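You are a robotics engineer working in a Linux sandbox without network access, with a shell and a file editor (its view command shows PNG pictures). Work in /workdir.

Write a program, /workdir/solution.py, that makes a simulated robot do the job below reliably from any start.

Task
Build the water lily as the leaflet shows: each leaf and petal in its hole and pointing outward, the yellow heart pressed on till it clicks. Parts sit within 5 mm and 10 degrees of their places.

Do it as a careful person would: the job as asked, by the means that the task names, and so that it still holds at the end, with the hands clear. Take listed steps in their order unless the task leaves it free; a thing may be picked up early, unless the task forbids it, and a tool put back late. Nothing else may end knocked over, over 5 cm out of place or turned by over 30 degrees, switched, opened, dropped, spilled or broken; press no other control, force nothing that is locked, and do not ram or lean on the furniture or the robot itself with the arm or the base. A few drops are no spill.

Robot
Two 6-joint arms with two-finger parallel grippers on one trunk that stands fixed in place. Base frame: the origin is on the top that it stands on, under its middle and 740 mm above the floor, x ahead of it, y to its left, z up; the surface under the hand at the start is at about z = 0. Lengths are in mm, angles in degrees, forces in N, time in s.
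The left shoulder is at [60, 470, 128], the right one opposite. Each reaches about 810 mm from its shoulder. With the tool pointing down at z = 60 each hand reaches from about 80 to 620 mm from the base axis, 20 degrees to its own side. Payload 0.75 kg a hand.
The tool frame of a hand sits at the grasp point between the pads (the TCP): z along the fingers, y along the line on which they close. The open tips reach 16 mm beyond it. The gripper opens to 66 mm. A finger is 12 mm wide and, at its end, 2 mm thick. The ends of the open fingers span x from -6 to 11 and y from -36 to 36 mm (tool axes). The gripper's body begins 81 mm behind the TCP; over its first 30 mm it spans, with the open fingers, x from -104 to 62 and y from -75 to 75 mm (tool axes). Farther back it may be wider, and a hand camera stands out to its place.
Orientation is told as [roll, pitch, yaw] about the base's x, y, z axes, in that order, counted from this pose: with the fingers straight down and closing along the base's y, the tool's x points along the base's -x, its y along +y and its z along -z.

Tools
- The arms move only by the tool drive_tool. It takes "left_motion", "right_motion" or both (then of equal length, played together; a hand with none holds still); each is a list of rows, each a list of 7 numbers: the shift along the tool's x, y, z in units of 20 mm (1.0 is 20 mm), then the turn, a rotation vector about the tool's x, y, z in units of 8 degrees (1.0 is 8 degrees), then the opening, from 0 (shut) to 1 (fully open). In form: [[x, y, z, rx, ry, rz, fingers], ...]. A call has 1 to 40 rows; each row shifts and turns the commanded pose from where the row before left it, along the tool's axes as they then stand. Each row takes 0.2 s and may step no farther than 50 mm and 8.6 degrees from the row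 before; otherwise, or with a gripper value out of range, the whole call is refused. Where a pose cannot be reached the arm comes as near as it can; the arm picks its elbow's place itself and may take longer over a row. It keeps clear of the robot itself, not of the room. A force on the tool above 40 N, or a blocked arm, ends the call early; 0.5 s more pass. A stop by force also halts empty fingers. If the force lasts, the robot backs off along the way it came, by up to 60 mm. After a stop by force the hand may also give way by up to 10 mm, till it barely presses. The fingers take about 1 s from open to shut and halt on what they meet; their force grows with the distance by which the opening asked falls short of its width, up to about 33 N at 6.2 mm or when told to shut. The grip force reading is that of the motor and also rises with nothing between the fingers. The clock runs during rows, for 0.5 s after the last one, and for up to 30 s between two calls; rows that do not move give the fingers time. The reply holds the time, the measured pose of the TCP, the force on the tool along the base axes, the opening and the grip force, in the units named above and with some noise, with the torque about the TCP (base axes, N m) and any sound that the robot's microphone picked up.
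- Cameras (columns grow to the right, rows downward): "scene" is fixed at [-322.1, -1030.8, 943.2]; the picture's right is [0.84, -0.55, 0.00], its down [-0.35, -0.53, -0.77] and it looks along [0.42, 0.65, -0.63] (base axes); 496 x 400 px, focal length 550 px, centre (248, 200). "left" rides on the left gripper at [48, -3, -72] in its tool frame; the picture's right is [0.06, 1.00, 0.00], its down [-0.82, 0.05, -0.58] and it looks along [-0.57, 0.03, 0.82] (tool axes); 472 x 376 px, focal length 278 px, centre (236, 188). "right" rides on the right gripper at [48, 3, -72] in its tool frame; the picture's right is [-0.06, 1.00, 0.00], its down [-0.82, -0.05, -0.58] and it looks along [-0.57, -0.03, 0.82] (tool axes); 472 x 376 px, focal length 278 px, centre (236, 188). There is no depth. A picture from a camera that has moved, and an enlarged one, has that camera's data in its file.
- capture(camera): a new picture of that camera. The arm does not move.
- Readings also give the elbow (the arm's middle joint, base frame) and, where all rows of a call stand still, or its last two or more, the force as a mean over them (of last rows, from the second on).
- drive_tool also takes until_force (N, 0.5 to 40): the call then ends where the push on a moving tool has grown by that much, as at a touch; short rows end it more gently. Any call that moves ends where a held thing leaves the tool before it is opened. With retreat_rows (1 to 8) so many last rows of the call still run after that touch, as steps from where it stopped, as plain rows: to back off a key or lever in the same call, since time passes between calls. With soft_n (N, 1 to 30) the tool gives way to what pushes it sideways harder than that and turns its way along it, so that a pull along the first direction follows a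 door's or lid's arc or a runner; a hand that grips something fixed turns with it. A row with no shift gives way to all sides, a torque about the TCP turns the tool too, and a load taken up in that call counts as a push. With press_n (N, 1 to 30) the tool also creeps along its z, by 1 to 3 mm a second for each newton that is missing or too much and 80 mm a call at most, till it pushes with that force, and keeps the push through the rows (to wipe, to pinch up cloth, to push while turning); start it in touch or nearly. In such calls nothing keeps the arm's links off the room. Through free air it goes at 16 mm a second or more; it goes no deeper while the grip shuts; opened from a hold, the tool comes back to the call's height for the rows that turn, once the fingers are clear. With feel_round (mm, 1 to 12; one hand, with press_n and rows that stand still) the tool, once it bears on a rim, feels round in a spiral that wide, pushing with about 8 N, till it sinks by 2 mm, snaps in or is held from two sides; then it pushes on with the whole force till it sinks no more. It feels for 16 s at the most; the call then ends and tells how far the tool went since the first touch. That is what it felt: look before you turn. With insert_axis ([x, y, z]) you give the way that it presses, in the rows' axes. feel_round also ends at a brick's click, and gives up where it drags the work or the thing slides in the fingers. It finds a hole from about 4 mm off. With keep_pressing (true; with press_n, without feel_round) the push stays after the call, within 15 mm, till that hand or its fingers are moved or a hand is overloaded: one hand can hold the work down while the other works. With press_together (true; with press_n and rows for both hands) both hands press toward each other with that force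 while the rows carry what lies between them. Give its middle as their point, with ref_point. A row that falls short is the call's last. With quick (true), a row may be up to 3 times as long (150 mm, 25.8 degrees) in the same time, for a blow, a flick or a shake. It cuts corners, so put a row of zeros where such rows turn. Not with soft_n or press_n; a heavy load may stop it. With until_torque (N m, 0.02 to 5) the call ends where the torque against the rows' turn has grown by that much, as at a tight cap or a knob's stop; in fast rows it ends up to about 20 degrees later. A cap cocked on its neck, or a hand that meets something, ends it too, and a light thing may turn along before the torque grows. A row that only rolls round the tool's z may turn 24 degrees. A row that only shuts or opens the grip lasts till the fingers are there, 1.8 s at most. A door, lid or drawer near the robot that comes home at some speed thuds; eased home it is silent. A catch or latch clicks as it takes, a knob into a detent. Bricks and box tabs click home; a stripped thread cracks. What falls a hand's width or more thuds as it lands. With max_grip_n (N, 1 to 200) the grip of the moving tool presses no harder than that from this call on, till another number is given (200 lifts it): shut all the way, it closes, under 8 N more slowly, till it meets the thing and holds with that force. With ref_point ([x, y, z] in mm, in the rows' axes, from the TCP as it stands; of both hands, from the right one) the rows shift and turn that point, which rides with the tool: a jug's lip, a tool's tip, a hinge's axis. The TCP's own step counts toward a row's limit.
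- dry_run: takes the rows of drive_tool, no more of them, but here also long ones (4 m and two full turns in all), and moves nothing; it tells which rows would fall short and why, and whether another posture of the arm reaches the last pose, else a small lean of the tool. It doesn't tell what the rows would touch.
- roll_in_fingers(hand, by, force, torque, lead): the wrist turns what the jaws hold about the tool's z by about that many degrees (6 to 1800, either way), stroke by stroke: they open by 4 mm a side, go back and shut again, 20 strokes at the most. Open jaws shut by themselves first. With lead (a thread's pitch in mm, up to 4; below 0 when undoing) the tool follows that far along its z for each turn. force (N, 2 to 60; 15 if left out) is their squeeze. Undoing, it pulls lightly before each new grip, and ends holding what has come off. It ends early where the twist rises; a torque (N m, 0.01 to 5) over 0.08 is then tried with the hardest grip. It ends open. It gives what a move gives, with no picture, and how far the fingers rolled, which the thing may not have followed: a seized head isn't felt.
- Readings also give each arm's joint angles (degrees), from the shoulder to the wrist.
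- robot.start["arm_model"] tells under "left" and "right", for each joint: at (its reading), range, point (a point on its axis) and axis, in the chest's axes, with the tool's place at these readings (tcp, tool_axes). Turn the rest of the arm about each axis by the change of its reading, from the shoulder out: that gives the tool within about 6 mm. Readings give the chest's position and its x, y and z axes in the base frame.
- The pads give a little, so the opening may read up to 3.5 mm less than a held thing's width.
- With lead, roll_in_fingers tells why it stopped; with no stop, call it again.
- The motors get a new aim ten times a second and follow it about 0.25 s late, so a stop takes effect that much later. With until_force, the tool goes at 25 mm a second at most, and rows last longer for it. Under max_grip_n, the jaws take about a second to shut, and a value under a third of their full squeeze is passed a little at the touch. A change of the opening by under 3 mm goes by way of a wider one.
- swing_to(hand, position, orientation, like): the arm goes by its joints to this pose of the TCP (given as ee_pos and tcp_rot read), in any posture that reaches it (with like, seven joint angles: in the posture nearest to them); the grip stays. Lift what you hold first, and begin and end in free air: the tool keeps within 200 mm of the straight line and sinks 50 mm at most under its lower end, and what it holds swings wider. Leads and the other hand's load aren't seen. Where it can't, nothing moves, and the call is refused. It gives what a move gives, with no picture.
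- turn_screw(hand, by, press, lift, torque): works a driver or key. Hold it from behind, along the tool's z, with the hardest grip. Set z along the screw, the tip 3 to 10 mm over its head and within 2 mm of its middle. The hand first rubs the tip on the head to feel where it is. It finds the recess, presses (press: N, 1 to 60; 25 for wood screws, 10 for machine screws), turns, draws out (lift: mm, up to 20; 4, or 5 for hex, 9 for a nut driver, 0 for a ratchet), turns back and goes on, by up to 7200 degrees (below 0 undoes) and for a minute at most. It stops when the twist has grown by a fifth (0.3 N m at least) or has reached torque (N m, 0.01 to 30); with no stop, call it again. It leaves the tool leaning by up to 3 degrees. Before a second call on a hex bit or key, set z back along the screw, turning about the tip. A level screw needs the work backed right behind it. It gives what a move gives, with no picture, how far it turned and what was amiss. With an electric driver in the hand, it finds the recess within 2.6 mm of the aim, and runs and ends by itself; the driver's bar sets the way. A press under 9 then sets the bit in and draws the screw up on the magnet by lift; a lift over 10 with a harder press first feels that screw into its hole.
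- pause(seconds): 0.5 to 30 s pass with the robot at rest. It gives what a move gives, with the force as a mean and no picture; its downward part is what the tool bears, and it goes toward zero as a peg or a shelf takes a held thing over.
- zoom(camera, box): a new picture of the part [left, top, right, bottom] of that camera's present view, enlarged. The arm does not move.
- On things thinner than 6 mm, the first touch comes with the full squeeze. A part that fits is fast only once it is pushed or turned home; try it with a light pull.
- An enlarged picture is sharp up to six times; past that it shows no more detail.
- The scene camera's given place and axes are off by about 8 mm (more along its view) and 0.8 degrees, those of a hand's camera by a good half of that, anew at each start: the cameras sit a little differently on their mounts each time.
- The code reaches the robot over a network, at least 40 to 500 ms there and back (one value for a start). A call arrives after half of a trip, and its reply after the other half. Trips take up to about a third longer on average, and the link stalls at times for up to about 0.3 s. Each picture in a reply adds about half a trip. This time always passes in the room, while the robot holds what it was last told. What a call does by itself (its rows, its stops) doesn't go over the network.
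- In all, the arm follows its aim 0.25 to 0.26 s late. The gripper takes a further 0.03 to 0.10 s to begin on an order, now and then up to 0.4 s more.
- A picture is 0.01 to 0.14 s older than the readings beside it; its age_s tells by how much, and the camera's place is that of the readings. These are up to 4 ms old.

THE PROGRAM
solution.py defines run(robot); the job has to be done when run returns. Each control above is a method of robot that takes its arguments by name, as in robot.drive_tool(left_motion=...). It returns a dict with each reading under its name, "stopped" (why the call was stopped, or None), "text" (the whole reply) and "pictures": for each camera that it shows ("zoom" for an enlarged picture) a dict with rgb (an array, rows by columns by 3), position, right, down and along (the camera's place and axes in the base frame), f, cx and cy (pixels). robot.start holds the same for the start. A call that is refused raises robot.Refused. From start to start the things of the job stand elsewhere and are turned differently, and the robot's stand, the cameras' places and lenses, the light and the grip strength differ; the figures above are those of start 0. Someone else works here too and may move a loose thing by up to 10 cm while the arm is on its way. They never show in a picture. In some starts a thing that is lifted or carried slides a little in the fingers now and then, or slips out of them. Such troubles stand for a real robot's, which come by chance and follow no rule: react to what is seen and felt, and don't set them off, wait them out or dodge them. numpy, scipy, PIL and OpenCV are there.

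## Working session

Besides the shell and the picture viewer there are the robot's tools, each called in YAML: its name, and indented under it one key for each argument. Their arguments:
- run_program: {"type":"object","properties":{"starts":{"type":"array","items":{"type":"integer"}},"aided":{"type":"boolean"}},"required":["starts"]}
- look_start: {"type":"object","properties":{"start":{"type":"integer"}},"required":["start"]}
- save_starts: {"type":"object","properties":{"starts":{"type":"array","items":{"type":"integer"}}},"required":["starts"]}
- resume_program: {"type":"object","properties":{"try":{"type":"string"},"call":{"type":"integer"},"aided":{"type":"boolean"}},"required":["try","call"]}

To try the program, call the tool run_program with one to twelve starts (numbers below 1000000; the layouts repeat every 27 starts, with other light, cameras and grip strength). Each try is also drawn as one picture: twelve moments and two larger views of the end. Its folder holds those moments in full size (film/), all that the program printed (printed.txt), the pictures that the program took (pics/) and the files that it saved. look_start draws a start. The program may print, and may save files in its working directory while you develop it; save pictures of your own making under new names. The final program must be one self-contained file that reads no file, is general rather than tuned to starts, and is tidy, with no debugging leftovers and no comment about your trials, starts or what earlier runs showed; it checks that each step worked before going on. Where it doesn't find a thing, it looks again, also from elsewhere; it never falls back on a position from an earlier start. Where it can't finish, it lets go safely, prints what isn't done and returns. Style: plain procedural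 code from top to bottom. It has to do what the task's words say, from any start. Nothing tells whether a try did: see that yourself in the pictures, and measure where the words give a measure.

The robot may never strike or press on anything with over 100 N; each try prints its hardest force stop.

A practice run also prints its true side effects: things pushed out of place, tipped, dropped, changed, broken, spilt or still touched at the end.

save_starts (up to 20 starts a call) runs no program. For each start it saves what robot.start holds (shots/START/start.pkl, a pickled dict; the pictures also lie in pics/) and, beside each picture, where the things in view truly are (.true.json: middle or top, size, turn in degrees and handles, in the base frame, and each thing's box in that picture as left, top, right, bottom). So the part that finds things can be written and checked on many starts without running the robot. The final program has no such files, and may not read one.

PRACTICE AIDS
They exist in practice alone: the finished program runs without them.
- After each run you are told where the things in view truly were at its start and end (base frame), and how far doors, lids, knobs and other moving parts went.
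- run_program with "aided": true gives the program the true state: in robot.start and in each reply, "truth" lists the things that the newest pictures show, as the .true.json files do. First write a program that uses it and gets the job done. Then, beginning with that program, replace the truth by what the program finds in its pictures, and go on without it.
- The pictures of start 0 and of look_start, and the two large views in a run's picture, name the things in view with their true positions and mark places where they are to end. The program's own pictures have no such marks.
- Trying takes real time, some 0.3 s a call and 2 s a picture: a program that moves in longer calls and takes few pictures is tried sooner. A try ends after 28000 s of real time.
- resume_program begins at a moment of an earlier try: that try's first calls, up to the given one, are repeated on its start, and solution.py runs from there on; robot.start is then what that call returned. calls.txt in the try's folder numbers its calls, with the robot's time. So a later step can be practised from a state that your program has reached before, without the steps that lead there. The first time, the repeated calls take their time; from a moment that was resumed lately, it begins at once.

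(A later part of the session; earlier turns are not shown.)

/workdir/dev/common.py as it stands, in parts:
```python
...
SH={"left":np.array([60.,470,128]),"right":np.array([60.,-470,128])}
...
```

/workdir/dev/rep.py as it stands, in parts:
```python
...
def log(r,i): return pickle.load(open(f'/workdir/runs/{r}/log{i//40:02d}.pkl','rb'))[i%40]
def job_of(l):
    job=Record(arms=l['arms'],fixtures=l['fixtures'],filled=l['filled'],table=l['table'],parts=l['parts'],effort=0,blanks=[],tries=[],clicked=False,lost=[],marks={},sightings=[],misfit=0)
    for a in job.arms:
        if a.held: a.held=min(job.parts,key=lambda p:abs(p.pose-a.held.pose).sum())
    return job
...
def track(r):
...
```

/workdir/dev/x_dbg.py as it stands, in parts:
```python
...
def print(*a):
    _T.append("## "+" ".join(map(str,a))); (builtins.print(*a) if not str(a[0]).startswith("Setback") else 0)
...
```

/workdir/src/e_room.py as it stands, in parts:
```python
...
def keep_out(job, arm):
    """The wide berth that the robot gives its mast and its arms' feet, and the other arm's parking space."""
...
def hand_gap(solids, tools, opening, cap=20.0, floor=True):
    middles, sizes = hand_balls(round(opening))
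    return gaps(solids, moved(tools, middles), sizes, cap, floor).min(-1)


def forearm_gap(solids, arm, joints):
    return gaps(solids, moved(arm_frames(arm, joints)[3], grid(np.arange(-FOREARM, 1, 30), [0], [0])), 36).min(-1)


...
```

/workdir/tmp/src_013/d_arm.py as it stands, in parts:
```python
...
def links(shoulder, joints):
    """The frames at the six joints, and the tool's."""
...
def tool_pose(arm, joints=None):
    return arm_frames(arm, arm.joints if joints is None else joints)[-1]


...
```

run_program:
  starts: [4,21,18,20,24,2,22,1,3,7,9,16]

```text
start 4: the program ran to its end; ended at 1469 s after 643 calls; force stops 10, the hardest at 49 N; side effects: none; picture: runs/014_start4/film.png
truly, at the start (base frame, mm): lily pad middle [375.0, 144.0, 23.0], turned 99.0 degrees; lily leaf middle [427.0, -352.0, 5.0], turned -6.0 degrees; lily leaf middle [438.0, -151.0, 13.0], turned 7.0 degrees; lily leaf middle [264.0, -381.0, 5.0], turned 120.0 degrees; large petal middle [412.0, 475.0, 11.0], turned 93.0 degrees; large petal middle [66.0, 338.0, 3.0], turned 100.0 degrees; large petal middle [273.0, 282.0, 18.0], turned 72.0 degrees; large petal middle [309.0, 371.0, 11.0], turned 149.0 degrees; large petal middle [417.0, -9.0, 3.0], turned 103.0 degrees; small petal middle [182.0, 177.0, 4.0], turned 24.0 degrees; small petal middle [458.0, -60.0, 4.0], turned 46.0 degrees; small petal middle [229.0, -55.0, 8.0], turned -166.0 degrees; small petal middle [175.0, -291.0, 4.0], turned 75.0 degrees; small petal middle [300.0, -66.0, 9.0], turned 30.0 degrees; lily heart middle [435.0, 543.0, 18.0], turned 166.0 degrees; leaf board middle [345.0, -195.0, 12.0], turned -90.0 degrees
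truly, at the end (base frame, mm): lily pad middle [373.0, 146.0, 23.0], turned 99.0 degrees; lily leaf middle [308.0, 80.0, 20.0], turned 135.0 degrees; lily leaf middle [290.0, 188.0, 20.0], turned 63.0 degrees; lily leaf middle [465.0, 162.0, 20.0], turned -81.0 degrees; large petal middle [339.0, 213.0, 28.0], turned 27.0 degrees; large petal middle [82.0, 315.0, 14.0], turned -46.0 degrees; large petal middle [426.0, 200.0, 28.0], turned -45.0 degrees; large petal middle [441.0, 112.0, 28.0], turned -117.0 degrees; large petal middle [362.0, 72.0, 28.0], turned 171.0 degrees; small petal middle [182.0, 177.0, 4.0], turned 24.0 degrees; small petal middle [458.0, -60.0, 4.0], turned 46.0 degrees; small petal middle [229.0, -55.0, 8.0], turned -166.0 degrees; small petal middle [175.0, -291.0, 4.0], turned 75.0 degrees; small petal middle [300.0, -66.0, 9.0], turned 30.0 degrees; lily heart middle [435.0, 543.0, 18.0], turned 166.0 degrees; petal board middle [345.0, 375.0, 12.0], turned -90.0 degrees
Not done: 1 x large petal not in place, 5 x small petal not in place, 1 x heart not in place, the heart has not clicked.

start 21: the program ran to its end; ended at 1644 s after 731 calls; force stops 18, the hardest at 50 N; side effects: none; picture: runs/014_start21/film.png
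truly, at the start (base frame, mm): lily pad middle [352.0, 150.0, 23.0], turned 96.0 degrees; lily leaf middle [252.0, -288.0, 5.0], turned -34.0 degrees; lily leaf middle [122.0, -19.0, 5.0], turned -61.0 degrees; lily leaf middle [383.0, 20.0, 19.0], turned 88.0 degrees; large petal middle [427.0, 391.0, 14.0], turned 96.0 degrees; large petal middle [187.0, 385.0, 3.0], turned 177.0 degrees; large petal middle [388.0, 309.0, 3.0], turned 0.0 degrees; large petal middle [202.0, 485.0, 3.0], turned -122.0 degrees; small petal middle [214.0, 14.0, 9.0], turned 110.0 degrees; small petal middle [185.0, 139.0, 4.0], turned 17.0 degrees; small petal middle [293.0, -64.0, 12.0], turned 6.0 degrees; small petal middle [389.0, -250.0, 4.0], turned -109.0 degrees; small petal middle [273.0, 53.0, 12.0], turned -96.0 degrees; lily heart middle [256.0, 280.0, 18.0], turned -99.0 degrees; leaf board middle [336.0, -91.0, 12.0], turned -89.0 degrees; lily leaflet middle [625.0, 161.0, 133.0], turned -91.0 degrees
truly, at the end (base frame, mm): lily pad middle [354.0, 149.0, 23.0], turned 97.0 degrees; lily leaf middle [286.0, 86.0, 20.0], turned 132.0 degrees; lily leaf middle [273.0, 194.0, 20.0], turned 61.0 degrees; lily leaf middle [447.0, 159.0, 20.0], turned -83.0 degrees; large petal middle [280.0, 140.0, 28.0], turned 97.0 degrees; large petal middle [176.0, 393.0, 3.0], turned -168.0 degrees; large petal middle [410.0, 199.0, 28.0], turned -47.0 degrees; large petal middle [186.0, 467.0, 3.0], turned -108.0 degrees; large petal middle [340.0, 75.0, 28.0], turned 169.0 degrees; small petal middle [214.0, 14.0, 9.0], turned 110.0 degrees; small petal middle [185.0, 139.0, 4.0], turned 17.0 degrees; small petal middle [293.0, -64.0, 12.0], turned 6.0 degrees; small petal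 middle [389.0, -250.0, 4.0], turned -109.0 degrees; small petal middle [273.0, 53.0, 12.0], turned -96.0 degrees; lily heart middle [256.0, 280.0, 18.0], turned -99.0 degrees; petal board middle [378.0, 517.0, 12.0], turned -97.0 degrees
Not done: 2 x large petal not in place, 5 x small petal not in place, 1 x heart not in place, the heart has not clicked.

start 18: the program ran to its end; ended at 1646 s after 679 calls; force stops 2, the hardest at 47 N; side effects: none; picture: runs/014_start18/film.png
truly, at the start (base frame, mm): lily pad middle [329.0, 229.0, 23.0], turned -90.0 degrees; lily leaf middle [187.0, 282.0, 5.0], turned 61.0 degrees; lily leaf middle [128.0, -38.0, 5.0], turned -78.0 degrees; lily leaf middle [449.0, -125.0, 10.0], turned -59.0 degrees; large petal middle [474.0, 564.0, 8.0], turned -107.0 degrees; large petal middle [301.0, 391.0, 11.0], turned 38.0 degrees; large petal middle [559.0, 457.0, 3.0], turned -4.0 degrees; large petal middle [109.0, 591.0, 3.0], turned 116.0 degrees; large petal middle [184.0, 382.0, 3.0], turned -163.0 degrees; small petal middle [172.0, 210.0, 4.0], turned 14.0 degrees; small petal middle [172.0, 93.0, 4.0], turned 32.0 degrees; small petal middle [179.0, -229.0, 4.0], turned 93.0 degrees; small petal middle [380.0, -251.0, 4.0], turned 11.0 degrees; small petal middle [328.0, -253.0, 4.0], turned -84.0 degrees; lily heart middle [346.0, 507.0, 26.0], turned -87.0 degrees; leaf board middle [350.0, -95.0, 12.0], turned -88.0 degrees
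truly, at the end (base frame, mm): lily pad middle [330.0, 229.0, 23.0], turned -89.0 degrees; lily leaf middle [236.0, 228.0, 20.0], turned 91.0 degrees; lily leaf middle [405.0, 284.0, 20.0], turned -54.0 degrees; lily leaf middle [405.0, 175.0, 20.0], turned -125.0 degrees; large petal middle [405.0, 230.0, 28.0], turned -89.0 degrees; large petal middle [269.0, 184.0, 28.0], turned 127.0 degrees; large petal middle [354.0, 157.0, 28.0], turned -161.0 degrees; large petal middle [352.0, 300.0, 28.0], turned -17.0 degrees; large petal middle [268.0, 272.0, 28.0], turned 55.0 degrees; small petal middle [363.0, 253.0, 48.0], turned -53.0 degrees; small petal middle [288.0, 228.0, 48.0], turned 90.0 degrees; small petal middle [317.0, 267.0, 48.0], turned 19.0 degrees; small petal middle [317.0, 189.0, 48.0], turned 163.0 degrees; small petal middle [363.0, 205.0, 48.0], turned -125.0 degrees; lily heart middle [330.0, 229.0, 51.0], turned -28.0 degrees; petal board middle [345.0, 475.0, 12.0], turned -90.0 degrees
The water lily is built.

start 20: the program ran to its end; ended at 1433 s after 644 calls; force stops 0; side effects: none; picture: runs/014_start20/film.png
truly, at the start (base frame, mm): lily pad middle [345.0, 145.0, 23.0], turned -179.0 degrees; lily leaf middle [99.0, -158.0, 5.0], turned 34.0 degrees; lily leaf middle [300.0, -213.0, 20.0], turned -127.0 degrees; lily leaf middle [440.0, -261.0, 5.0], turned -48.0 degrees; large petal middle [386.0, 529.0, 8.0], turned -31.0 degrees; large petal middle [102.0, 140.0, 3.0], turned 91.0 degrees; large petal middle [299.0, 455.0, 18.0], turned -90.0 degrees; large petal middle [164.0, 220.0, 3.0], turned -95.0 degrees; large petal middle [260.0, 493.0, 11.0], turned -105.0 degrees; small petal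 middle [181.0, -315.0, 5.0], turned -139.0 degrees; small petal middle [415.0, -32.0, 4.0], turned 154.0 degrees; small petal middle [148.0, 50.0, 4.0], turned 100.0 degrees; small petal middle [177.0, -66.0, 8.0], turned -113.0 degrees; small petal middle [259.0, -312.0, 8.0], turned -51.0 degrees; lily heart middle [330.0, -20.0, 18.0], turned -146.0 degrees; leaf board middle [295.0, -195.0, 12.0], turned -90.0 degrees
truly, at the end (base frame, mm): lily pad middle [347.0, 143.0, 23.0], turned -179.0 degrees; lily leaf middle [346.0, 236.0, 20.0], turned 1.0 degrees; lily leaf middle [294.0, 67.0, 20.0], turned 145.0 degrees; lily leaf middle [404.0, 68.0, 20.0], turned -143.0 degrees; large petal middle [302.0, 203.0, 28.0], turned 37.0 degrees; large petal middle [419.0, 121.0, 28.0], turned -107.0 degrees; large petal middle [276.0, 118.0, 28.0], turned 109.0 degrees; large petal middle [391.0, 204.0, 28.0], turned -35.0 degrees; large petal middle [349.0, 68.0, 28.0], turned -179.0 degrees; small petal middle [308.0, 155.0, 48.0], turned 73.0 degrees; small petal middle [347.0, 184.0, 48.0], turned 1.0 degrees; small petal middle [386.0, 156.0, 48.0], turned -71.0 degrees; small petal middle [324.0, 109.0, 48.0], turned 144.0 degrees; small petal middle [372.0, 109.0, 47.0], turned -143.0 degrees; lily heart middle [347.0, 143.0, 51.0], turned -33.0 degrees; petal board middle [300.0, 410.0, 12.0], turned -85.0 degrees
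The water lily is built.

start 24: the program ran to its end; ended at 1481 s after 676 calls; force stops 0; side effects: none; picture: runs/014_start24/film.png
truly, at the start (base frame, mm): lily pad middle [377.0, 78.0, 23.0], turned -73.0 degrees; lily leaf middle [268.0, -288.0, 15.0], turned 30.0 degrees; lily leaf middle [201.0, -68.0, 5.0], turned -5.0 degrees; lily leaf middle [438.0, -84.0, 5.0], turned -15.0 degrees; large petal middle [224.0, 400.0, 14.0], turned 24.0 degrees; large petal middle [343.0, 281.0, 15.0], turned 21.0 degrees; large petal middle [482.0, 264.0, 3.0], turned -7.0 degrees; large petal middle [187.0, 108.0, 3.0], turned -87.0 degrees; large petal middle [158.0, 206.0, 3.0], turned 148.0 degrees; small petal middle [413.0, -390.0, 8.0], turned -8.0 degrees; small petal middle [227.0, -421.0, 4.0], turned -137.0 degrees; small petal middle [217.0, -329.0, 14.0], turned -58.0 degrees; small petal middle [145.0, -175.0, 4.0], turned 127.0 degrees; small petal middle [329.0, -95.0, 4.0], turned 80.0 degrees; leaf board middle [329.0, -268.0, 12.0], turned -88.0 degrees; lily leaflet middle [623.0, 25.0, 133.0], turned -90.0 degrees
truly, at the end (base frame, mm): lily pad middle [384.0, 75.0, 23.0], turned -72.0 degrees; lily leaf middle [472.0, 46.0, 20.0], turned -108.0 degrees; lily leaf middle [295.0, 47.0, 20.0], turned 108.0 degrees; lily leaf middle [439.0, 150.0, 20.0], turned -36.0 degrees; large petal middle [313.0, 99.0, 28.0], turned 72.0 degrees; large petal middle [384.0, 150.0, 28.0], turned 0.0 degrees; large petal middle [456.0, 98.0, 28.0], turned -72.0 degrees; large petal middle [340.0, 14.0, 28.0], turned 144.0 degrees; large petal middle [428.0, 14.0, 28.0], turned -144.0 degrees; small petal middle [408.0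, 108.0, 48.0], turned -36.0 degrees; small petal middle [423.0, 63.0, 48.0], turned -108.0 degrees; small petal middle [360.0, 109.0, 48.0], turned 36.0 degrees; small petal middle [384.0, 35.0, 48.0], turned 180.0 degrees; small petal middle [345.0, 62.0, 48.0], turned 109.0 degrees; lily heart middle [384.0, 75.0, 51.0], turned 40.0 degrees; petal board middle [330.0, 338.0, 12.0], turned -89.0 degrees
The water lily is built.

start 2: the program ran to its end; ended at 2026 s after 897 calls; force stops 3, the hardest at 48 N; side effects: none; picture: runs/014_start2/film.png
truly, at the start (base frame, mm): lily pad middle [193.0, 40.0, 23.0], turned -178.0 degrees; lily leaf middle [255.0, -85.0, 10.0], turned -20.0 degrees; lily leaf middle [80.0, -103.0, 5.0], turned 32.0 degrees; lily leaf middle [409.0, 61.0, 5.0], turned 144.0 degrees; large petal middle [266.0, 440.0, 11.0], turned 96.0 degrees; large petal middle [313.0, 220.0, 3.0], turned 102.0 degrees; large petal middle [400.0, 321.0, 14.0], turned -41.0 degrees; large petal middle [404.0, 412.0, 8.0], turned -84.0 degrees; large petal middle [166.0, 172.0, 3.0], turned -98.0 degrees; small petal middle [450.0, -88.0, 4.0], turned -67.0 degrees; small petal middle [298.0, -322.0, 9.0], turned -157.0 degrees; small petal middle [446.0, -290.0, 4.0], turned -115.0 degrees; small petal middle [176.0, -198.0, 8.0], turned -13.0 degrees; small petal middle [334.0, -297.0, 20.0], turned 96.0 degrees; lily heart middle [350.0, 144.0, 18.0], turned -18.0 degrees; leaf board middle [295.0, -195.0, 12.0], turned -90.0 degrees
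truly, at the end (base frame, mm): lily pad middle [192.0, 1.0, 23.0], turned 178.0 degrees; lily leaf middle [245.0, -75.0, 20.0], turned -146.0 degrees; lily leaf middle [135.0, -73.0, 20.0], turned 143.0 degrees; lily leaf middle [137.0, 201.0, 5.0], turned -90.0 degrees; large petal middle [238.0, 61.0, 28.0], turned -38.0 degrees; large petal middle [120.0, -20.0, 28.0], turned 106.0 degrees; large petal middle [149.0, 63.0, 28.0], turned 34.0 degrees; large petal middle [190.0, -74.0, 28.0], turned 178.0 degrees; large petal middle [263.0, -24.0, 28.0], turned -110.0 degrees; small petal middle [167.0, -31.0, 48.0], turned 143.0 degrees; small petal middle [231.0, 13.0, 48.0], turned -74.0 degrees; small petal middle [154.0, 15.0, 48.0], turned 68.0 degrees; small petal middle [215.0, -32.0, 48.0], turned -146.0 degrees; small petal middle [194.0, 55.0, 29.0], turned -2.0 degrees; lily heart middle [192.0, 1.0, 51.0], turned -76.0 degrees; petal board middle [295.0, 375.0, 12.0], turned -90.0 degrees
Not done: 1 x leaf not in place.

start 22: the program ran to its end; ended at 1595 s after 654 calls; force stops 0; side effects: none; picture: runs/014_start22/film.png
truly, at the start (base frame, mm): lily pad middle [383.0, 116.0, 23.0], turned -176.0 degrees; lily leaf middle [192.0, -322.0, 5.0], turned -23.0 degrees; lily leaf middle [248.0, 92.0, 5.0], turned 0.0 degrees; lily leaf middle [184.0, -77.0, 5.0], turned -25.0 degrees; large petal middle [145.0, 158.0, 3.0], turned 96.0 degrees; large petal middle [90.0, 323.0, 3.0], turned 73.0 degrees; large petal middle [183.0, -4.0, 3.0], turned -101.0 degrees; large petal middle [381.0, 393.0, 18.0], turned 43.0 degrees; large petal middle [241.0, 510.0, 3.0], turned 92.0 degrees; small petal middle [491.0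, -104.0, 4.0], turned -163.0 degrees; small petal middle [470.0, -232.0, 6.0], turned 178.0 degrees; small petal middle [326.0, -151.0, 12.0], turned -26.0 degrees; small petal middle [281.0, -70.0, 8.0], turned 101.0 degrees; lily heart middle [414.0, 509.0, 18.0], turned -14.0 degrees; leaf board middle [345.0, -195.0, 12.0], turned -90.0 degrees; lily leaflet middle [623.0, 100.0, 133.0], turned -89.0 degrees
truly, at the end (base frame, mm): lily pad middle [382.0, 117.0, 23.0], turned -176.0 degrees; lily leaf middle [442.0, 46.0, 20.0], turned -140.0 degrees; lily leaf middle [333.0, 38.0, 20.0], turned 148.0 degrees; lily leaf middle [376.0, 210.0, 20.0], turned 4.0 degrees; large petal middle [455.0, 99.0, 28.0], turned -104.0 degrees; large petal middle [334.0, 175.0, 28.0], turned 40.0 degrees; large petal middle [388.0, 42.0, 28.0], turned -176.0 degrees; large petal middle [313.0, 89.0, 28.0], turned 112.0 degrees; large petal middle [422.0, 181.0, 28.0], turned -32.0 degrees; small petal middle [421.0, 133.0, 48.0], turned -68.0 degrees; small petal middle [409.0, 86.0, 48.0], turned -140.0 degrees; small petal middle [343.0, 127.0, 48.0], turned 76.0 degrees; small petal middle [361.0, 83.0, 48.0], turned 148.0 degrees; small petal middle [380.0, 158.0, 48.0], turned 4.0 degrees; lily heart middle [382.0, 117.0, 51.0], turned 45.0 degrees; petal board middle [345.0, 375.0, 12.0], turned -90.0 degrees
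The water lily is built.

start 1: the program ran to its end; ended at 2174 s after 876 calls; force stops 0; side effects: none; picture: runs/014_start1/film.png
truly, at the start (base frame, mm): lily pad middle [357.0, 111.0, 23.0], turned -82.0 degrees; lily leaf middle [437.0, -47.0, 5.0], turned 133.0 degrees; lily leaf middle [457.0, -174.0, 8.0], turned 160.0 degrees; lily leaf middle [128.0, -224.0, 5.0], turned -79.0 degrees; large petal middle [273.0, 381.0, 18.0], turned 80.0 degrees; large petal middle [205.0, 195.0, 3.0], turned 92.0 degrees; large petal middle [442.0, 271.0, 7.0], turned 26.0 degrees; large petal middle [413.0, 412.0, 11.0], turned -142.0 degrees; large petal middle [349.0, 254.0, 8.0], turned -136.0 degrees; small petal middle [363.0, -88.0, 19.0], turned 164.0 degrees; small petal middle [204.0, -52.0, 4.0], turned 165.0 degrees; small petal middle [436.0, -332.0, 9.0], turned 158.0 degrees; small petal middle [315.0, -395.0, 4.0], turned 144.0 degrees; small petal middle [201.0, -129.0, 4.0], turned -178.0 degrees; lily heart middle [143.0, 303.0, 18.0], turned 132.0 degrees; leaf board middle [345.0, -195.0, 12.0], turned -90.0 degrees
truly, at the end (base frame, mm): lily pad middle [358.0, 108.0, 23.0], turned -83.0 degrees; lily leaf middle [439.0, 63.0, 20.0], turned -119.0 degrees; lily leaf middle [265.0, 96.0, 20.0], turned 97.0 degrees; lily leaf middle [425.0, 171.0, 20.0], turned -47.0 degrees; large petal middle [303.0, 56.0, 28.0], turned 133.0 degrees; large petal middle [432.0, 117.0, 28.0], turned -83.0 degrees; large petal middle [292.0, 144.0, 28.0], turned 61.0 degrees; large petal middle [389.0, 40.0, 28.0], turned -155.0 degrees; large petal middle [372.0, 181.0, 28.0], turned -11.0 degrees; small petal middle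 [388.0, 136.0, 48.0], turned -47.0 degrees; small petal middle [350.0, 67.0, 48.0], turned 169.0 degrees; small petal middle [340.0, 145.0, 48.0], turned 25.0 degrees; small petal middle [317.0, 102.0, 48.0], turned 97.0 degrees; small petal middle [394.0, 88.0, 48.0], turned -119.0 degrees; lily heart middle [358.0, 108.0, 51.0], turned -157.0 degrees; petal board middle [341.0, 374.0, 12.0], turned -89.0 degrees
The water lily is built.

start 3: the program ran to its end; ended at 6303 s after 2243 calls; force stops 0; side effects: none; picture: runs/014_start3/film.png
truly, at the start (base frame, mm): lily pad middle [414.0, 31.0, 23.0], turned 85.0 degrees; lily leaf middle [261.0, 76.0, 5.0], turned -31.0 degrees; lily leaf middle [291.0, -181.0, 13.0], turned -177.0 degrees; lily leaf middle [112.0, -285.0, 5.0], turned -99.0 degrees; large petal middle [263.0, 503.0, 8.0], turned 68.0 degrees; large petal middle [156.0, 200.0, 3.0], turned 92.0 degrees; large petal middle [452.0, 321.0, 11.0], turned 177.0 degrees; large petal middle [420.0, 511.0, 8.0], turned 36.0 degrees; large petal middle [117.0, 288.0, 3.0], turned 72.0 degrees; small petal middle [320.0, 173.0, 4.0], turned -62.0 degrees; small petal middle [200.0, -212.0, 12.0], turned -179.0 degrees; small petal middle [277.0, -374.0, 4.0], turned 105.0 degrees; small petal middle [448.0, -134.0, 8.0], turned 123.0 degrees; small petal middle [163.0, -51.0, 4.0], turned 67.0 degrees; lily heart middle [305.0, 380.0, 26.0], turned 41.0 degrees; leaf board middle [345.0, -195.0, 12.0], turned -90.0 degrees
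truly, at the end (base frame, mm): lily pad middle [405.0, 5.0, 23.0], turned 71.0 degrees; lily leaf middle [493.0, -25.0, 20.0], turned -109.0 degrees; lily leaf middle [352.0, 81.0, 20.0], turned 35.0 degrees; lily leaf middle [316.0, -23.0, 20.0], turned 107.0 degrees; large petal middle [477.0, 26.0, 28.0], turned -73.0 degrees; large petal middle [406.0, 80.0, 28.0], turned -1.0 degrees; large petal middle [360.0, -56.0, 28.0], turned 143.0 degrees; large petal middle [448.0, -57.0, 28.0], turned -145.0 degrees; large petal middle [334.0, 29.0, 28.0], turned 71.0 degrees; small petal middle [471.0, -41.0, 21.0], turned -144.0 degrees; small petal middle [366.0, -7.0, 48.0], turned 106.0 degrees; small petal middle [405.0, -36.0, 48.0], turned -180.0 degrees; small petal middle [444.0, -9.0, 48.0], turned -109.0 degrees; small petal middle [381.0, 38.0, 48.0], turned 35.0 degrees; lily heart middle [405.0, 4.0, 52.0], turned 94.0 degrees; petal board middle [354.0, 382.0, 12.0], turned -89.0 degrees
Not done: 1 x small petal not in place, the heart has not clicked.

start 7: the program ran to its end; ended at 2213 s after 896 calls; force stops 0; side effects: none; picture: runs/014_start7/film.png
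truly, at the start (base frame, mm): lily pad middle [324.0, 43.0, 23.0], turned -7.0 degrees; lily leaf middle [447.0, -142.0, 5.0], turned -100.0 degrees; lily leaf middle [355.0, -281.0, 20.0], turned -32.0 degrees; lily leaf middle [447.0, -326.0, 9.0], turned -81.0 degrees; large petal middle [443.0, 333.0, 7.0], turned 126.0 degrees; large petal middle [213.0, 471.0, 3.0], turned 56.0 degrees; large petal middle [148.0, 51.0, 3.0], turned 150.0 degrees; large petal middle [474.0, 245.0, 8.0], turned -105.0 degrees; small petal middle [201.0, -92.0, 4.0], turned -129.0 degrees; small petal middle [213.0, -388.0, 8.0], turned -112.0 degrees; small petal middle [361.0, -121.0, 4.0], turned 4.0 degrees; small petal middle [270.0, -319.0, 21.0], turned 95.0 degrees; small petal middle [379.0, -430.0, 8.0], turned 36.0 degrees; lily heart middle [151.0, 189.0, 18.0], turned -113.0 degrees; leaf board middle [345.0, -295.0, 12.0], turned -90.0 degrees; petal board middle [345.0, 275.0, 12.0], turned -90.0 degrees
truly, at the end (base frame, mm): lily pad middle [321.0, 48.0, 23.0], turned -8.0 degrees; lily leaf middle [307.0, -45.0, 20.0], turned 172.0 degrees; lily leaf middle [278.0, 130.0, 20.0], turned 28.0 degrees; lily leaf middle [386.0, 114.0, 20.0], turned -44.0 degrees; large petal middle [268.0, -6.0, 28.0], turned 136.0 degrees; large petal middle [253.0, 81.0, 28.0], turned 64.0 degrees; large petal middle [395.0, 60.0, 28.0], turned -80.0 degrees; large petal middle [332.0, 122.0, 28.0], turned -8.0 degrees; large petal middle [356.0, -19.0, 28.0], turned -152.0 degrees; small petal middle [280.0, 41.0, 48.0], turned 100.0 degrees; small petal middle [358.0, 29.0, 48.0], turned -116.0 degrees; small petal middle [314.0, 7.0, 48.0], turned 172.0 degrees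; small petal middle [349.0, 76.0, 48.0], turned -45.0 degrees; small petal middle [302.0, 84.0, 48.0], turned 28.0 degrees; lily heart middle [321.0, 48.0, 51.0], turned -59.0 degrees; leaf board middle [345.0, -295.0, 12.0], turned -90.0 degrees
The water lily is built.

start 9: the program ran to its end; ended at 2041 s after 817 calls; force stops 10, the hardest at 51 N; side effects: none; picture: runs/014_start9/film.png
truly, at the start (base frame, mm): lily pad middle [305.0, 140.0, 23.0], turned -89.0 degrees; lily leaf middle [163.0, 179.0, 5.0], turned 27.0 degrees; lily leaf middle [344.0, -259.0, 10.0], turned 149.0 degrees; lily leaf middle [317.0, -155.0, 24.0], turned 8.0 degrees; large petal middle [183.0, 376.0, 8.0], turned 101.0 degrees; large petal middle [117.0, 293.0, 3.0], turned 56.0 degrees; large petal middle [389.0, 287.0, 7.0], turned 51.0 degrees; small petal middle [265.0, -33.0, 8.0], turned 171.0 degrees; small petal middle [380.0, -18.0, 9.0], turned -40.0 degrees; small petal middle [192.0, 38.0, 4.0], turned -148.0 degrees; small petal middle [281.0, -324.0, 4.0], turned -74.0 degrees; small petal middle [163.0, -236.0, 8.0], turned -113.0 degrees; lily heart middle [416.0, 57.0, 18.0], turned 177.0 degrees; leaf board middle [295.0, -145.0, 12.0], turned -90.0 degrees; lily leaflet middle [574.0, 26.0, 133.0], turned -93.0 degrees; petal board middle [295.0, 425.0, 12.0], turned -90.0 degrees
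truly, at the end (base frame, mm): lily pad middle [312.0, 136.0, 23.0], turned -90.0 degrees; lily leaf middle [387.0, 192.0, 20.0], turned -54.0 degrees; lily leaf middle [219.0, 136.0, 20.0], turned 90.0 degrees; lily leaf middle [388.0, 84.0, 21.0], turned -122.0 degrees; large petal middle [151.0, 571.0, 3.0], turned -2.0 degrees; large petal middle [251.0, 180.0, 28.0], turned 54.0 degrees; large petal middle [387.0, 137.0, 28.0], turned -90.0 degrees; large petal middle [334.0, 208.0, 28.0], turned -18.0 degrees; large petal middle [251.0, 92.0, 28.0], turned 126.0 degrees; small petal middle [265.0, -33.0, 8.0], turned 171.0 degrees; small petal middle [380.0, -18.0, 9.0], turned -40.0 degrees; small petal middle [192.0, 38.0, 4.0], turned -148.0 degrees; small petal middle [281.0, -324.0, 4.0], turned -74.0 degrees; small petal middle [163.0, -236.0, 8.0], turned -113.0 degrees; lily heart middle [418.0, 54.0, 19.0], turned 177.0 degrees; petal board middle [295.0, 425.0, 12.0], turned -90.0 degrees
Not done: 1 x large petal not in place, 5 x small petal not in place, 1 x heart not in place, the heart has not clicked.

start 16: the program ran to its end; ended at 2459 s after 973 calls; force stops 0; side effects: none; picture: runs/014_start16/film.png
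truly, at the start (base frame, mm): lily pad middle [188.0, 104.0, 23.0], turned -79.0 degrees; lily leaf middle [271.0, -83.0, 13.0], turned -171.0 degrees; lily leaf middle [384.0, -124.0, 13.0], turned -22.0 degrees; lily leaf middle [-3.0, -136.0, 5.0], turned 107.0 degrees; large petal middle [410.0, 338.0, 8.0], turned -112.0 degrees; large petal middle [396.0, 265.0, 3.0], turned -79.0 degrees; large petal middle [124.0, 240.0, 3.0], turned -158.0 degrees; large petal middle [404.0, 469.0, 8.0], turned -66.0 degrees; large petal middle [367.0, 590.0, 3.0], turned -78.0 degrees; small petal middle [346.0, -239.0, 17.0], turned 142.0 degrees; small petal middle [374.0, 29.0, 4.0], turned 35.0 degrees; small petal middle [217.0, -167.0, 21.0], turned 119.0 degrees; small petal middle [277.0, -265.0, 16.0], turned -75.0 degrees; small petal middle [365.0, -321.0, 4.0], turned -85.0 degrees; lily heart middle [316.0, 508.0, 26.0], turned -96.0 degrees; leaf board middle [295.0, -145.0, 12.0], turned -90.0 degrees
truly, at the end (base frame, mm): lily pad middle [189.0, 100.0, 23.0], turned -78.0 degrees; lily leaf middle [98.0, 81.0, 20.0], turned 102.0 degrees; lily leaf middle [274.0, 61.0, 20.0], turned -114.0 degrees; lily leaf middle [251.0, 169.0, 20.0], turned -42.0 degrees; large petal middle [197.0, 174.0, 28.0], turned -6.0 degrees; large petal middle [120.0, 131.0, 28.0], turned 66.0 degrees; large petal middle [138.0, 44.0, 28.0], turned 138.0 degrees; large petal middle [262.0, 115.0, 28.0], turned -78.0 degrees; large petal middle [226.0, 34.0, 28.0], turned -150.0 degrees; small petal middle [169.0, 135.0, 48.0], turned 30.0 degrees; small petal middle [149.0, 91.0, 48.0], turned 102.0 degrees; small petal middle [217.0, 130.0, 47.0], turned -42.0 degrees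; small petal middle [184.0, 58.0, 47.0], turned 174.0 degrees; small petal middle [226.0, 83.0, 48.0], turned -114.0 degrees; lily heart middle [189.0, 100.0, 51.0], turned -174.0 degrees; petal board middle [295.0, 425.0, 12.0], turned -90.0 degrees
The water lily is built.
```

```bash
cd /workdir/runs; for s in 4 21 18 9 2 22; do echo "== $s"; grep -E "DRAG|Setback|INJECT" -B1 014_start$s/trace.txt | grep -v '^--' | cut -c1-125 | head -12; done; cd ../dev; cat > t5.py <<'E'
from rep import *
np.set_printoptions(precision=1,suppress=True,linewidth=200)
T=track(sys.argv[1]); n=0
for j,(i,h,Q,q,o,rows) in enumerate(T):
    if o['stopped'] and n<int(sys.argv[2]):
        n+=1
        for (i,h,Q,q,o,rows) in T[j-2:j+1]:
            print(i,h,len(Q),links(SH[h],Q[-1])[-1][:3,3],o[h+'_ee_pos'],o[h+'_opening'],o[h+'_wrist_force'],str(o['stopped'])[:60])
        print(links(SH[h],T[j][2][:12])[-1][:,:3,3].T)
E
python t5.py 014_start4 2
```

```text
== 4
165 c381 t847 PICK large petal left [ 89. 343. 12.] tilt 39 cost 16.1 lean 43 y
166 c381 t847 DRAG [ -0. -50. 0.]
172 c399 t891 PICK large petal left [ 88. 346. 11.] tilt 39 cost 21.6 lean 20 x
173 c399 t891 DRAG [-25. -43. 0.]
174 c402 t898 check part 0.95/75 [-0.1 -0.4 0.1 -0. 0.5 0.1]
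## Setback: the left arm stopped in row 15 (left hand): the force on the tool passed its limit at 40 N (the readings are from
179 c417 t927 PICK large petal left [ 88. 348. 12.] tilt 39 cost 26.0 lean 20 x
180 c417 t927 DRAG [ -0. -50. 0.]
181 c421 t941 check part 0.93/69 [ 0.1 -0.2 0.1 0.1 0.3 0.2]
## Setback: the left arm stopped in row 15 (left hand): the force on the tool passed its limit at 45 N (the readings are from
186 c438 t973 PICK large petal left [ 92. 344. 12.] tilt 40 cost 35.7 lean 61 z
187 c438 t973 DRAG [ -0. -50. 0.]
== 21
63 c173 t453 grasp miss [ 0.4 -0.7 0.6 0.2 -0.3 0.5]
## Setback: the left arm stopped in row 8 (left hand): the held thing left the tool; the commanded pose is now the measured o
126 c291 t683 PICK large petal left [195. 405. 12.] tilt 39 cost 12.3 lean 36 x
127 c291 t683 DRAG [ 13. -22. 0.]
128 c294 t692 check part 0.94/75 [-0.5 0.1 -0.5 0.1 -0.1 -0. ]
## Setback: the left arm stopped in row 9 (left hand): the force on the tool passed its limit at 44 N (the readings are from 
131 c305 t714 PICK large petal left [195. 406. 12.] tilt 39 cost 12.7 lean 40 y
132 c305 t714 DRAG [ 25. -43. 0.]
133 c308 t724 check part 0.97/44 [ 0.1 0.2 -0.2 -0. 0.2 0.1]
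## Setback: the left arm stopped in row 10 (left hand): the force on the tool passed its limit at 44 N (the readings are from
138 c325 t754 PICK large petal left [196. 410. 12.] tilt 39 cost 12.7 lean 34 y
139 c325 t754 DRAG [ 25. -43. 0.]
== 18
166 c362 t894 PICK large petal left [181. 403. 13.] tilt 40 cost 13.9 lean 35 x
167 c362 t894 DRAG [ 13. -22. 0.]
171 c372 t925 PICK large petal left [181. 403. 12.] tilt 39 cost 14.2 lean 38 y
172 c372 t925 DRAG [ 13. -22. 0.]
177 c382 t958 PICK large petal left [182. 402. 12.] tilt 39 cost 14.2 lean 35 y
178 c382 t958 DRAG [ 13. -22. 0.]
179 c385 t973 check part 0.93/75 [ 0.2 -0.2 -0.5 0.2 -0.1 -0.3]
## Setback: the left arm stopped in row 9 (left hand): the force on the tool passed its limit at 47 N (the readings are from 
182 c396 t997 PICK large petal left [184. 407. 13.] tilt 40 cost 14.4 lean 39 x
183 c396 t997 DRAG [ 13. -22. 0.]
184 c399 t1005 check part 0.94/75 [ 0.2 0.9 -0.9 0.4 -0.3 -0. ]
## Setback: the left arm stopped in row 9 (left hand): the force on the tool passed its limit at 47 N (the readings are from 
== 9
90 c213 t560 PICK leaf right [ 284. -153. 16.] tilt 90 cost 59.3 lean 89 z
91 c213 t560 DRAG [-43. 25. 0.]
96 c224 t596 PICK leaf right [ 278. -150. 17.] tilt 93 cost 58.5 lean 91 z
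97 c224 t596 DRAG [-25. 0. 0.]
110 c264 t705 PICK leaf right [ 93. -48. 8.] tilt 89 cost 81.2 lean 85 z
111 c264 t705 DRAG [ 25. -43. 0.]
118 c283 t760 PICK leaf right [ 90. -51. 8.] tilt 89 cost 64.6 lean 90 z
119 c283 t760 DRAG [-25. -43. 0.]
126 c305 t830 PICK leaf right [ 85. -50. 7.] tilt 89 cost 59.9 lean 85 z
127 c305 t830 DRAG [-25. -43. 0.]
133 c325 t890 PICK leaf left [ 67. -48. 8.] tilt 92 cost 58.5 lean 96 z
134 c325 t890 DRAG [ 43. -25. 0.]
== 2
315 c612 t1367 peg ends [-0.2 -2. 17.7] aim -1 True
## Setback: a leaf did not go into its place.
337 c662 t1482 peg ends [ 3.5 -11.7 19.1] aim -1 True
## Setback: a leaf did not go into its place.
353 c705 t1573 peg at [ 3.1 -7.9 23.4]
## Setback: the left arm stopped in row 12 (left hand): the force on the tool passed its limit at 48 N (the readings are from
367 c733 t1638 peg ends [ 3.3 -7.8 17.7] aim -1 True
## Setback: a leaf did not go into its place.
384 c777 t1740 peg ends [ 3.4 -7.1 18.2] aim -1 True
## Setback: a leaf did not go into its place.
406 c825 t1864 peg ends [ 2.6 -8.4 19.4] aim -1 True
## Setback: a leaf did not go into its place.
== 22
403 left 3 [ 54.  336.7 148.2] [54.0, 338.2, 145.7] 0.4 [0.2, 0.1, -0.3] None
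404 left 19 [ 19.2 300.7  40.6] [20.4, 302.4, 38.2] 0.4 [0.9, 1.1, -0.3] None
405 left 27 [  3.2 266.4  45.1] [24.8, 305.8, 13.5] 0.4 [-0.1, -2.0, 2.6] stopped in row 15 (left hand): the force on the tool passed 
[[ 20.6  23.8  25.4  27.1  28.7  29.8  30.3  25.4  22.3  19.3  16.3  13.2]
 [303.6 304.9 306.5 308.1 309.7 310.8 311.3 306.2 301.1 296.  290.9 285.9]
 [ 36.   30.5  25.   19.6  14.1  10.5   8.7  10.1  10.2  10.3  10.4  10.5]]
422 left 3 [ 16.3 288.5 112.1] [17.5, 291.7, 108.8] 0.1 [0.5, 0.7, 0.0] None
423 left 9 [ 25.2 306.5  45.2] [25.2, 307.2, 44.4] 0.1 [0.2, 0.0, 0.8] None
424 left 27 [ 34.7 265.1  49.6] [33.3, 309.2, 17.6] 0.7 [0.7, -1.7, 2.6] stopped in row 15 (left hand): the force on the tool passed 
[[ 28.   29.6  31.3  32.9  34.5  35.6  36.1  34.8  34.9  34.9  35.   35. ]
 [309.1 310.7 312.4 314.  315.6 316.7 317.2 310.9 305.  299.  293.1 287.1]
 [ 40.6  35.1  29.7  24.2  18.8  15.1  13.3  14.9  15.   15.1  15.2  15.3]]
```

```bash
cd /workdir/dev; cat > t8.py <<'E'
from rep import *
np.set_printoptions(precision=1,suppress=True,linewidth=200)
for r in ['013_start4','013_start21','014_start18','014_start22','014_start4','013_start9','013_start16']:
    job=job_of(log(r,70)); out=[]
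    for (i,h,Q,q,o,rows) in track(r):
        arm=job.arms[h=='right']; K=keep_out(job,arm); short=[str(v)[:70] for k,v in o.items() if 'out of reach' in k] or (o['stopped'] and 'body' in o['stopped'] and o['stopped'][:20])
        a=hand_gap(K,links(arm.shoulder,Q)[-1],66,floor=False); b=hand_gap(K,tool_pose(arm,Q),66,floor=False)
        if min(a.min(),b.min())<6 or short: out.append((i,a.min().round(),b.min().round(),forearm_gap(K,arm,Q).min().round(),Q[a.argmin()].round(),short or ''))
    print(r,job.arms[0].errors[:9]); last=-9
    for x in out[:60]:
        if x[0]>last+3 or (x[-1] and x[0]<386): print('  ',*x); last=x[0]
E
python t8.py | head -70
```

```text
013_start4 [ 0.4  0.3  0.2 -0.3  0.9  0.1  2.7  0.1  1.6]
   374 -4.0 -3.0 20.0 [-29.   6. 149. -31.  70.  74.] ["row 2 (row 2: the arm would meet the robot's body; short by 4.0 mm and"]
   379 -2.0 -6.0 20.0 [-90. -30. 145.   6.  77.  40.] stopped in row 10 (l
   382 1.0 -3.0 20.0 [-97. -33. 145.   9.  76.  37.] ["row 7 (row 7: the arm would meet the robot's body; short by 3.0 mm and"]
   384 2.0 -1.0 20.0 [-96. -33. 145.   9.  77.  37.] ["row 1 (row 1: the arm would meet the robot's body; short by 3.0 mm and"]
   388 2.0 -1.0 20.0 [-96. -33. 145.   9.  77.  37.] ["row 1 (row 1: the arm would meet the robot's body; short by 2.0 mm and"]
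   392 2.0 -1.0 20.0 [-96. -33. 145.   9.  77.  37.] ["row 2 (row 2: the arm would meet the robot's body; short by 6.0 mm and"]
   396 2.0 -2.0 20.0 [-94. -34. 145.   7.  77.  38.] ["row 2 (row 2: the arm would meet the robot's body; short by 5.0 mm and"]
   400 2.0 -2.0 20.0 [-94. -34. 145.   7.  77.  38.] ["row 2 (row 2: the arm would meet the robot's body; short by 6.0 mm and"]
   404 2.0 -2.0 20.0 [-94. -34. 145.   7.  77.  38.] ["row 2 (row 2: the arm would meet the robot's body; short by 6.0 mm and"]
   408 1.0 -2.0 20.0 [-94. -34. 145.   7.  77.  38.] ["row 1 (row 1: the arm would meet the robot's body; short by 3.0 mm and"]
013_start21 [ 0.2  0.1 -0.4 -3.2 -1.   3.   2.8  0.2  0.5]
   278 3.0 2.0 20.0 [ -64.   15.  138.   28.   83. -170.] 
   282 6.0 4.0 20.0 [ -64.   14.  137.   28.   84. -169.] 
   308 -7.0 -4.0 20.0 [ 74.  10. 138.   2.  81.  -4.] 
   334 -8.0 -5.0 20.0 [-13.   6. 140.  17.  76.   8.] 
   901 6.0 5.0 20.0 [ 106.  -15.  125.  -31.   28. -130.] 
014_start18 [ 0.1 -0.1 -0.1 -2.5 -1.7 -0.8 -0.6  1.4 -0.1]
   326 5.0 12.0 20.0 [ 47.  -7. 145.  12.  66.  17.] 
   437 6.0 9.0 20.0 [ -50.    7.  136.   13.   80. -171.] 
014_start22 [ 0.8  0.1  0.5 -2.6 -0.5 -0.8  3.9  1.   0.9]
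014_start4 [ 0.4  0.2  0.3 -0.3  0.9  0.1  2.8  0.6  1.5]
   424 11.0 5.0 20.0 [-113.   -1.  144.   12.   64. -166.] 
   444 8.0 3.0 20.0 [-74.  -0. 144. -16.  63.  72.] 
013_start9 [-0.6 -0.2  0.1  4.   2.8  3.6 -2.8 -0.6  0.6]
   407 16.0 4.0 20.0 [ 46. -18. 134.  -0.  88. 102.] 
   411 4.0 -11.0 20.0 [ 73.  15. 136. -24.  81. 166.] 
   415 4.0 -11.0 20.0 [ 73.  10. 136. -23.  86. 164.] 
013_start16 [ 0.1 -0.  -0.3  0.3  2.9  6.6 -1.8  1.8  0.5]
```

```bash
cd /workdir/runs; sed -n '/^285 /,/^308 /p' 014_start2/trace.txt | cut -c1-120; grep -E "seated (0|1|2) |deliver seat (0|1|2) " 014_start2/trace.txt | head; grep -n "sight pad\|check pad 0.[0-4]" 014_start2/trace.txt | tail -5
```

```text
285 c551 t1212 seated 11 0.95/47 [-0.1 -0.5 -0. 1.6 -0.1 0.1]
286 c551 t1212 seated 12 0.94/51 [-0.2 -0.3 0.6 1.4 0. -0.4]
287 c551 t1212 seated 13 0.99/50 [-0. -0. 1.6 0.1 -0. -0. ]
288 c553 t1216 inspect leaf 0.44/39 [193. 109. -8.] tilt 91
289 c555 t1221 inspect leaf 0.35/40 [225. 73. 15.] tilt 153
290 c555 t1221 taken as heart 0.69/13 [190. 66. 22.] tilt 150
291 c562 t1244 survey 3
292 c564 t1248 inspect leaf 0.78/52 [296. 138. 10.] tilt 91
293 c566 t1252 inspect leaf 0.63/132 [296. 138. 8.] tilt 89
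294 c566 t1252 taken as leaf 0.63/132 [296. 138. 8.] tilt 89
295 c566 t1252 PICK leaf left [296. 138. 8.] tilt 89 cost 22.3 lean 80 y
296 c570 t1273 check part 0.63/48 [ 2. 0.1 -0. -0.4 -0.2 -0.9]
297 c572 t1276 check part 0.65/49 [-0.3 0.5 -0.1 0.3 0.1 0.1]
298 c575 t1282 grasp miss [ 0.5 -0.5 0.7 -0. 0. 0. ]
299 c579 t1287 check hold slid 0.79/55 [-3. -0.1 -0.9 0. 2.5 0.7]
300 c579 t1287 deliver seat 0 cost inf lay down 17.7 [279. 568. 15.] up [-0.3 -0.3 0.9]
301 c586 t1312 inspect leaf 0.89/73 [280. 567. 13.] tilt 28
302 c588 t1317 inspect leaf 0.86/151 [280. 566. 14.] tilt 28
303 c588 t1317 PICK leaf left [280. 566. 14.] tilt 28 cost 4.1 lean 21 x
304 c591 t1327 check part 0.96/58 [ 0.1 0.2 -0.8 -0.1 0.4 -0.1]
305 c593 t1329 check part 0.96/56 [ 0.1 -0.2 -0.1 0.2 0.3 0. ]
306 c595 t1333 grasp miss [-0.1 0.7 -0.5 -0. -0.2 -0.2]
307 c599 t1339 check hold 0.90/22 [-0.2 -0.1 0.1 0.5 -0. 0.3]
308 c599 t1339 deliver seat 0 cost 2.3
52 c147 t407 deliver seat 2 cost 0.3
61 c160 t433 seated 2 0.97/59 [-0.1 0.2 -0.5 0. -0.1 0.1]
67 c173 t459 deliver seat 0 cost 0.2
76 c188 t490 seated 0 0.95/42 [ 0. 0.2 0.1 -0.5 0. -0.2]
82 c201 t514 deliver seat 1 cost 2.4
91 c213 t538 seated 1 0.87/60 [-0.1 0.2 -1.1 -0. 0.4 0.3]
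274 c551 t1212 seated 0 0.00/19 [ 0. -0. -0. 0. 0. -0.]
275 c551 t1212 seated 1 0.96/36 [-0.1 0.1 -0.7 -0.6 -0.1 0. ]
276 c551 t1212 seated 2 0.00/0 [-0. -0. -0. -0. 0. 0.]
300 c579 t1287 deliver seat 0 cost inf lay down 17.7 [279. 568. 15.] up [-0.3 -0.3 0.9]
331:328 c646 t1446 sight pad 0.74/141 [189. 19. 0.] tilt 0
362:357 c714 t1590 check pad 0.38/49 [-2.4 -0.5 0.5 0. 0. 0.1]
363:358 c717 t1600 sight pad 0.74/147 [189. 13. 0.] tilt 0
403:396 c806 t1817 check pad 0.25/56 [-2.9 -1.5 0.8 0.1 0. 0.2]
404:397 c809 t1828 sight pad 0.74/148 [190. 4. 0.] tilt 0
```

```bash
cd /workdir/dev; grep -E "pad after" ../runs/014_start2/trace.txt | head -14 | cut -c1-70; I=$(grep -E "pad after" ../runs/014_start2/trace.txt | head -13 | tail -12 | cut -d' ' -f1); python rep.py 014_start2 $I
```

```text
60 c160 t433 pad after 0.92/271 [ 0.2 -0.1 0.4 0.1 0.1 0.1]
75 c188 t490 pad after 0.91/254 [-0.2 -0.2 0.2 -0.1 -0.1 0.1]
90 c213 t538 pad after 0.94/238 [ 0.7 0.2 0.3 0.1 -0. -0.2]
105 c238 t581 pad after 0.91/205 [-1.3 -2.6 -0. -0. -0. -1.9]
120 c262 t628 pad after 0.92/193 [-0.1 -0.1 0.2 0.1 0.1 0. ]
135 c289 t681 pad after 0.88/188 [-0.4 -0.3 -0.1 -0.1 0.1 0. ]
150 c315 t732 pad after 0.85/194 [-0.8 -0.2 0.2 -0.1 0. 0.1]
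173 c365 t840 pad after 0.85/180 [-0.7 -0.1 0.1 0. -0.1 -0. ]
188 c393 t903 pad after 0.87/167 [-1.9 0.1 0.1 0.2 0. 0.1]
203 c423 t964 pad after 0.84/155 [-0.8 0.1 0.2 0.2 -0. 0. ]
218 c451 t1016 pad after 0.79/143 [-1.9 0.2 0.1 0.2 0.2 -0.2]
233 c474 t1060 pad after 0.75/128 [-0.1 -0.3 0.2 -0.2 0. 0. ]
256 c524 t1159 pad after 0.77/115 [ 0.2 -0.5 0.1 0. 0.1 0.1]
271 c549 t1209 pad after 0.76/124 [-0.8 -0.1 0.1 0. -0. 0.1]
```

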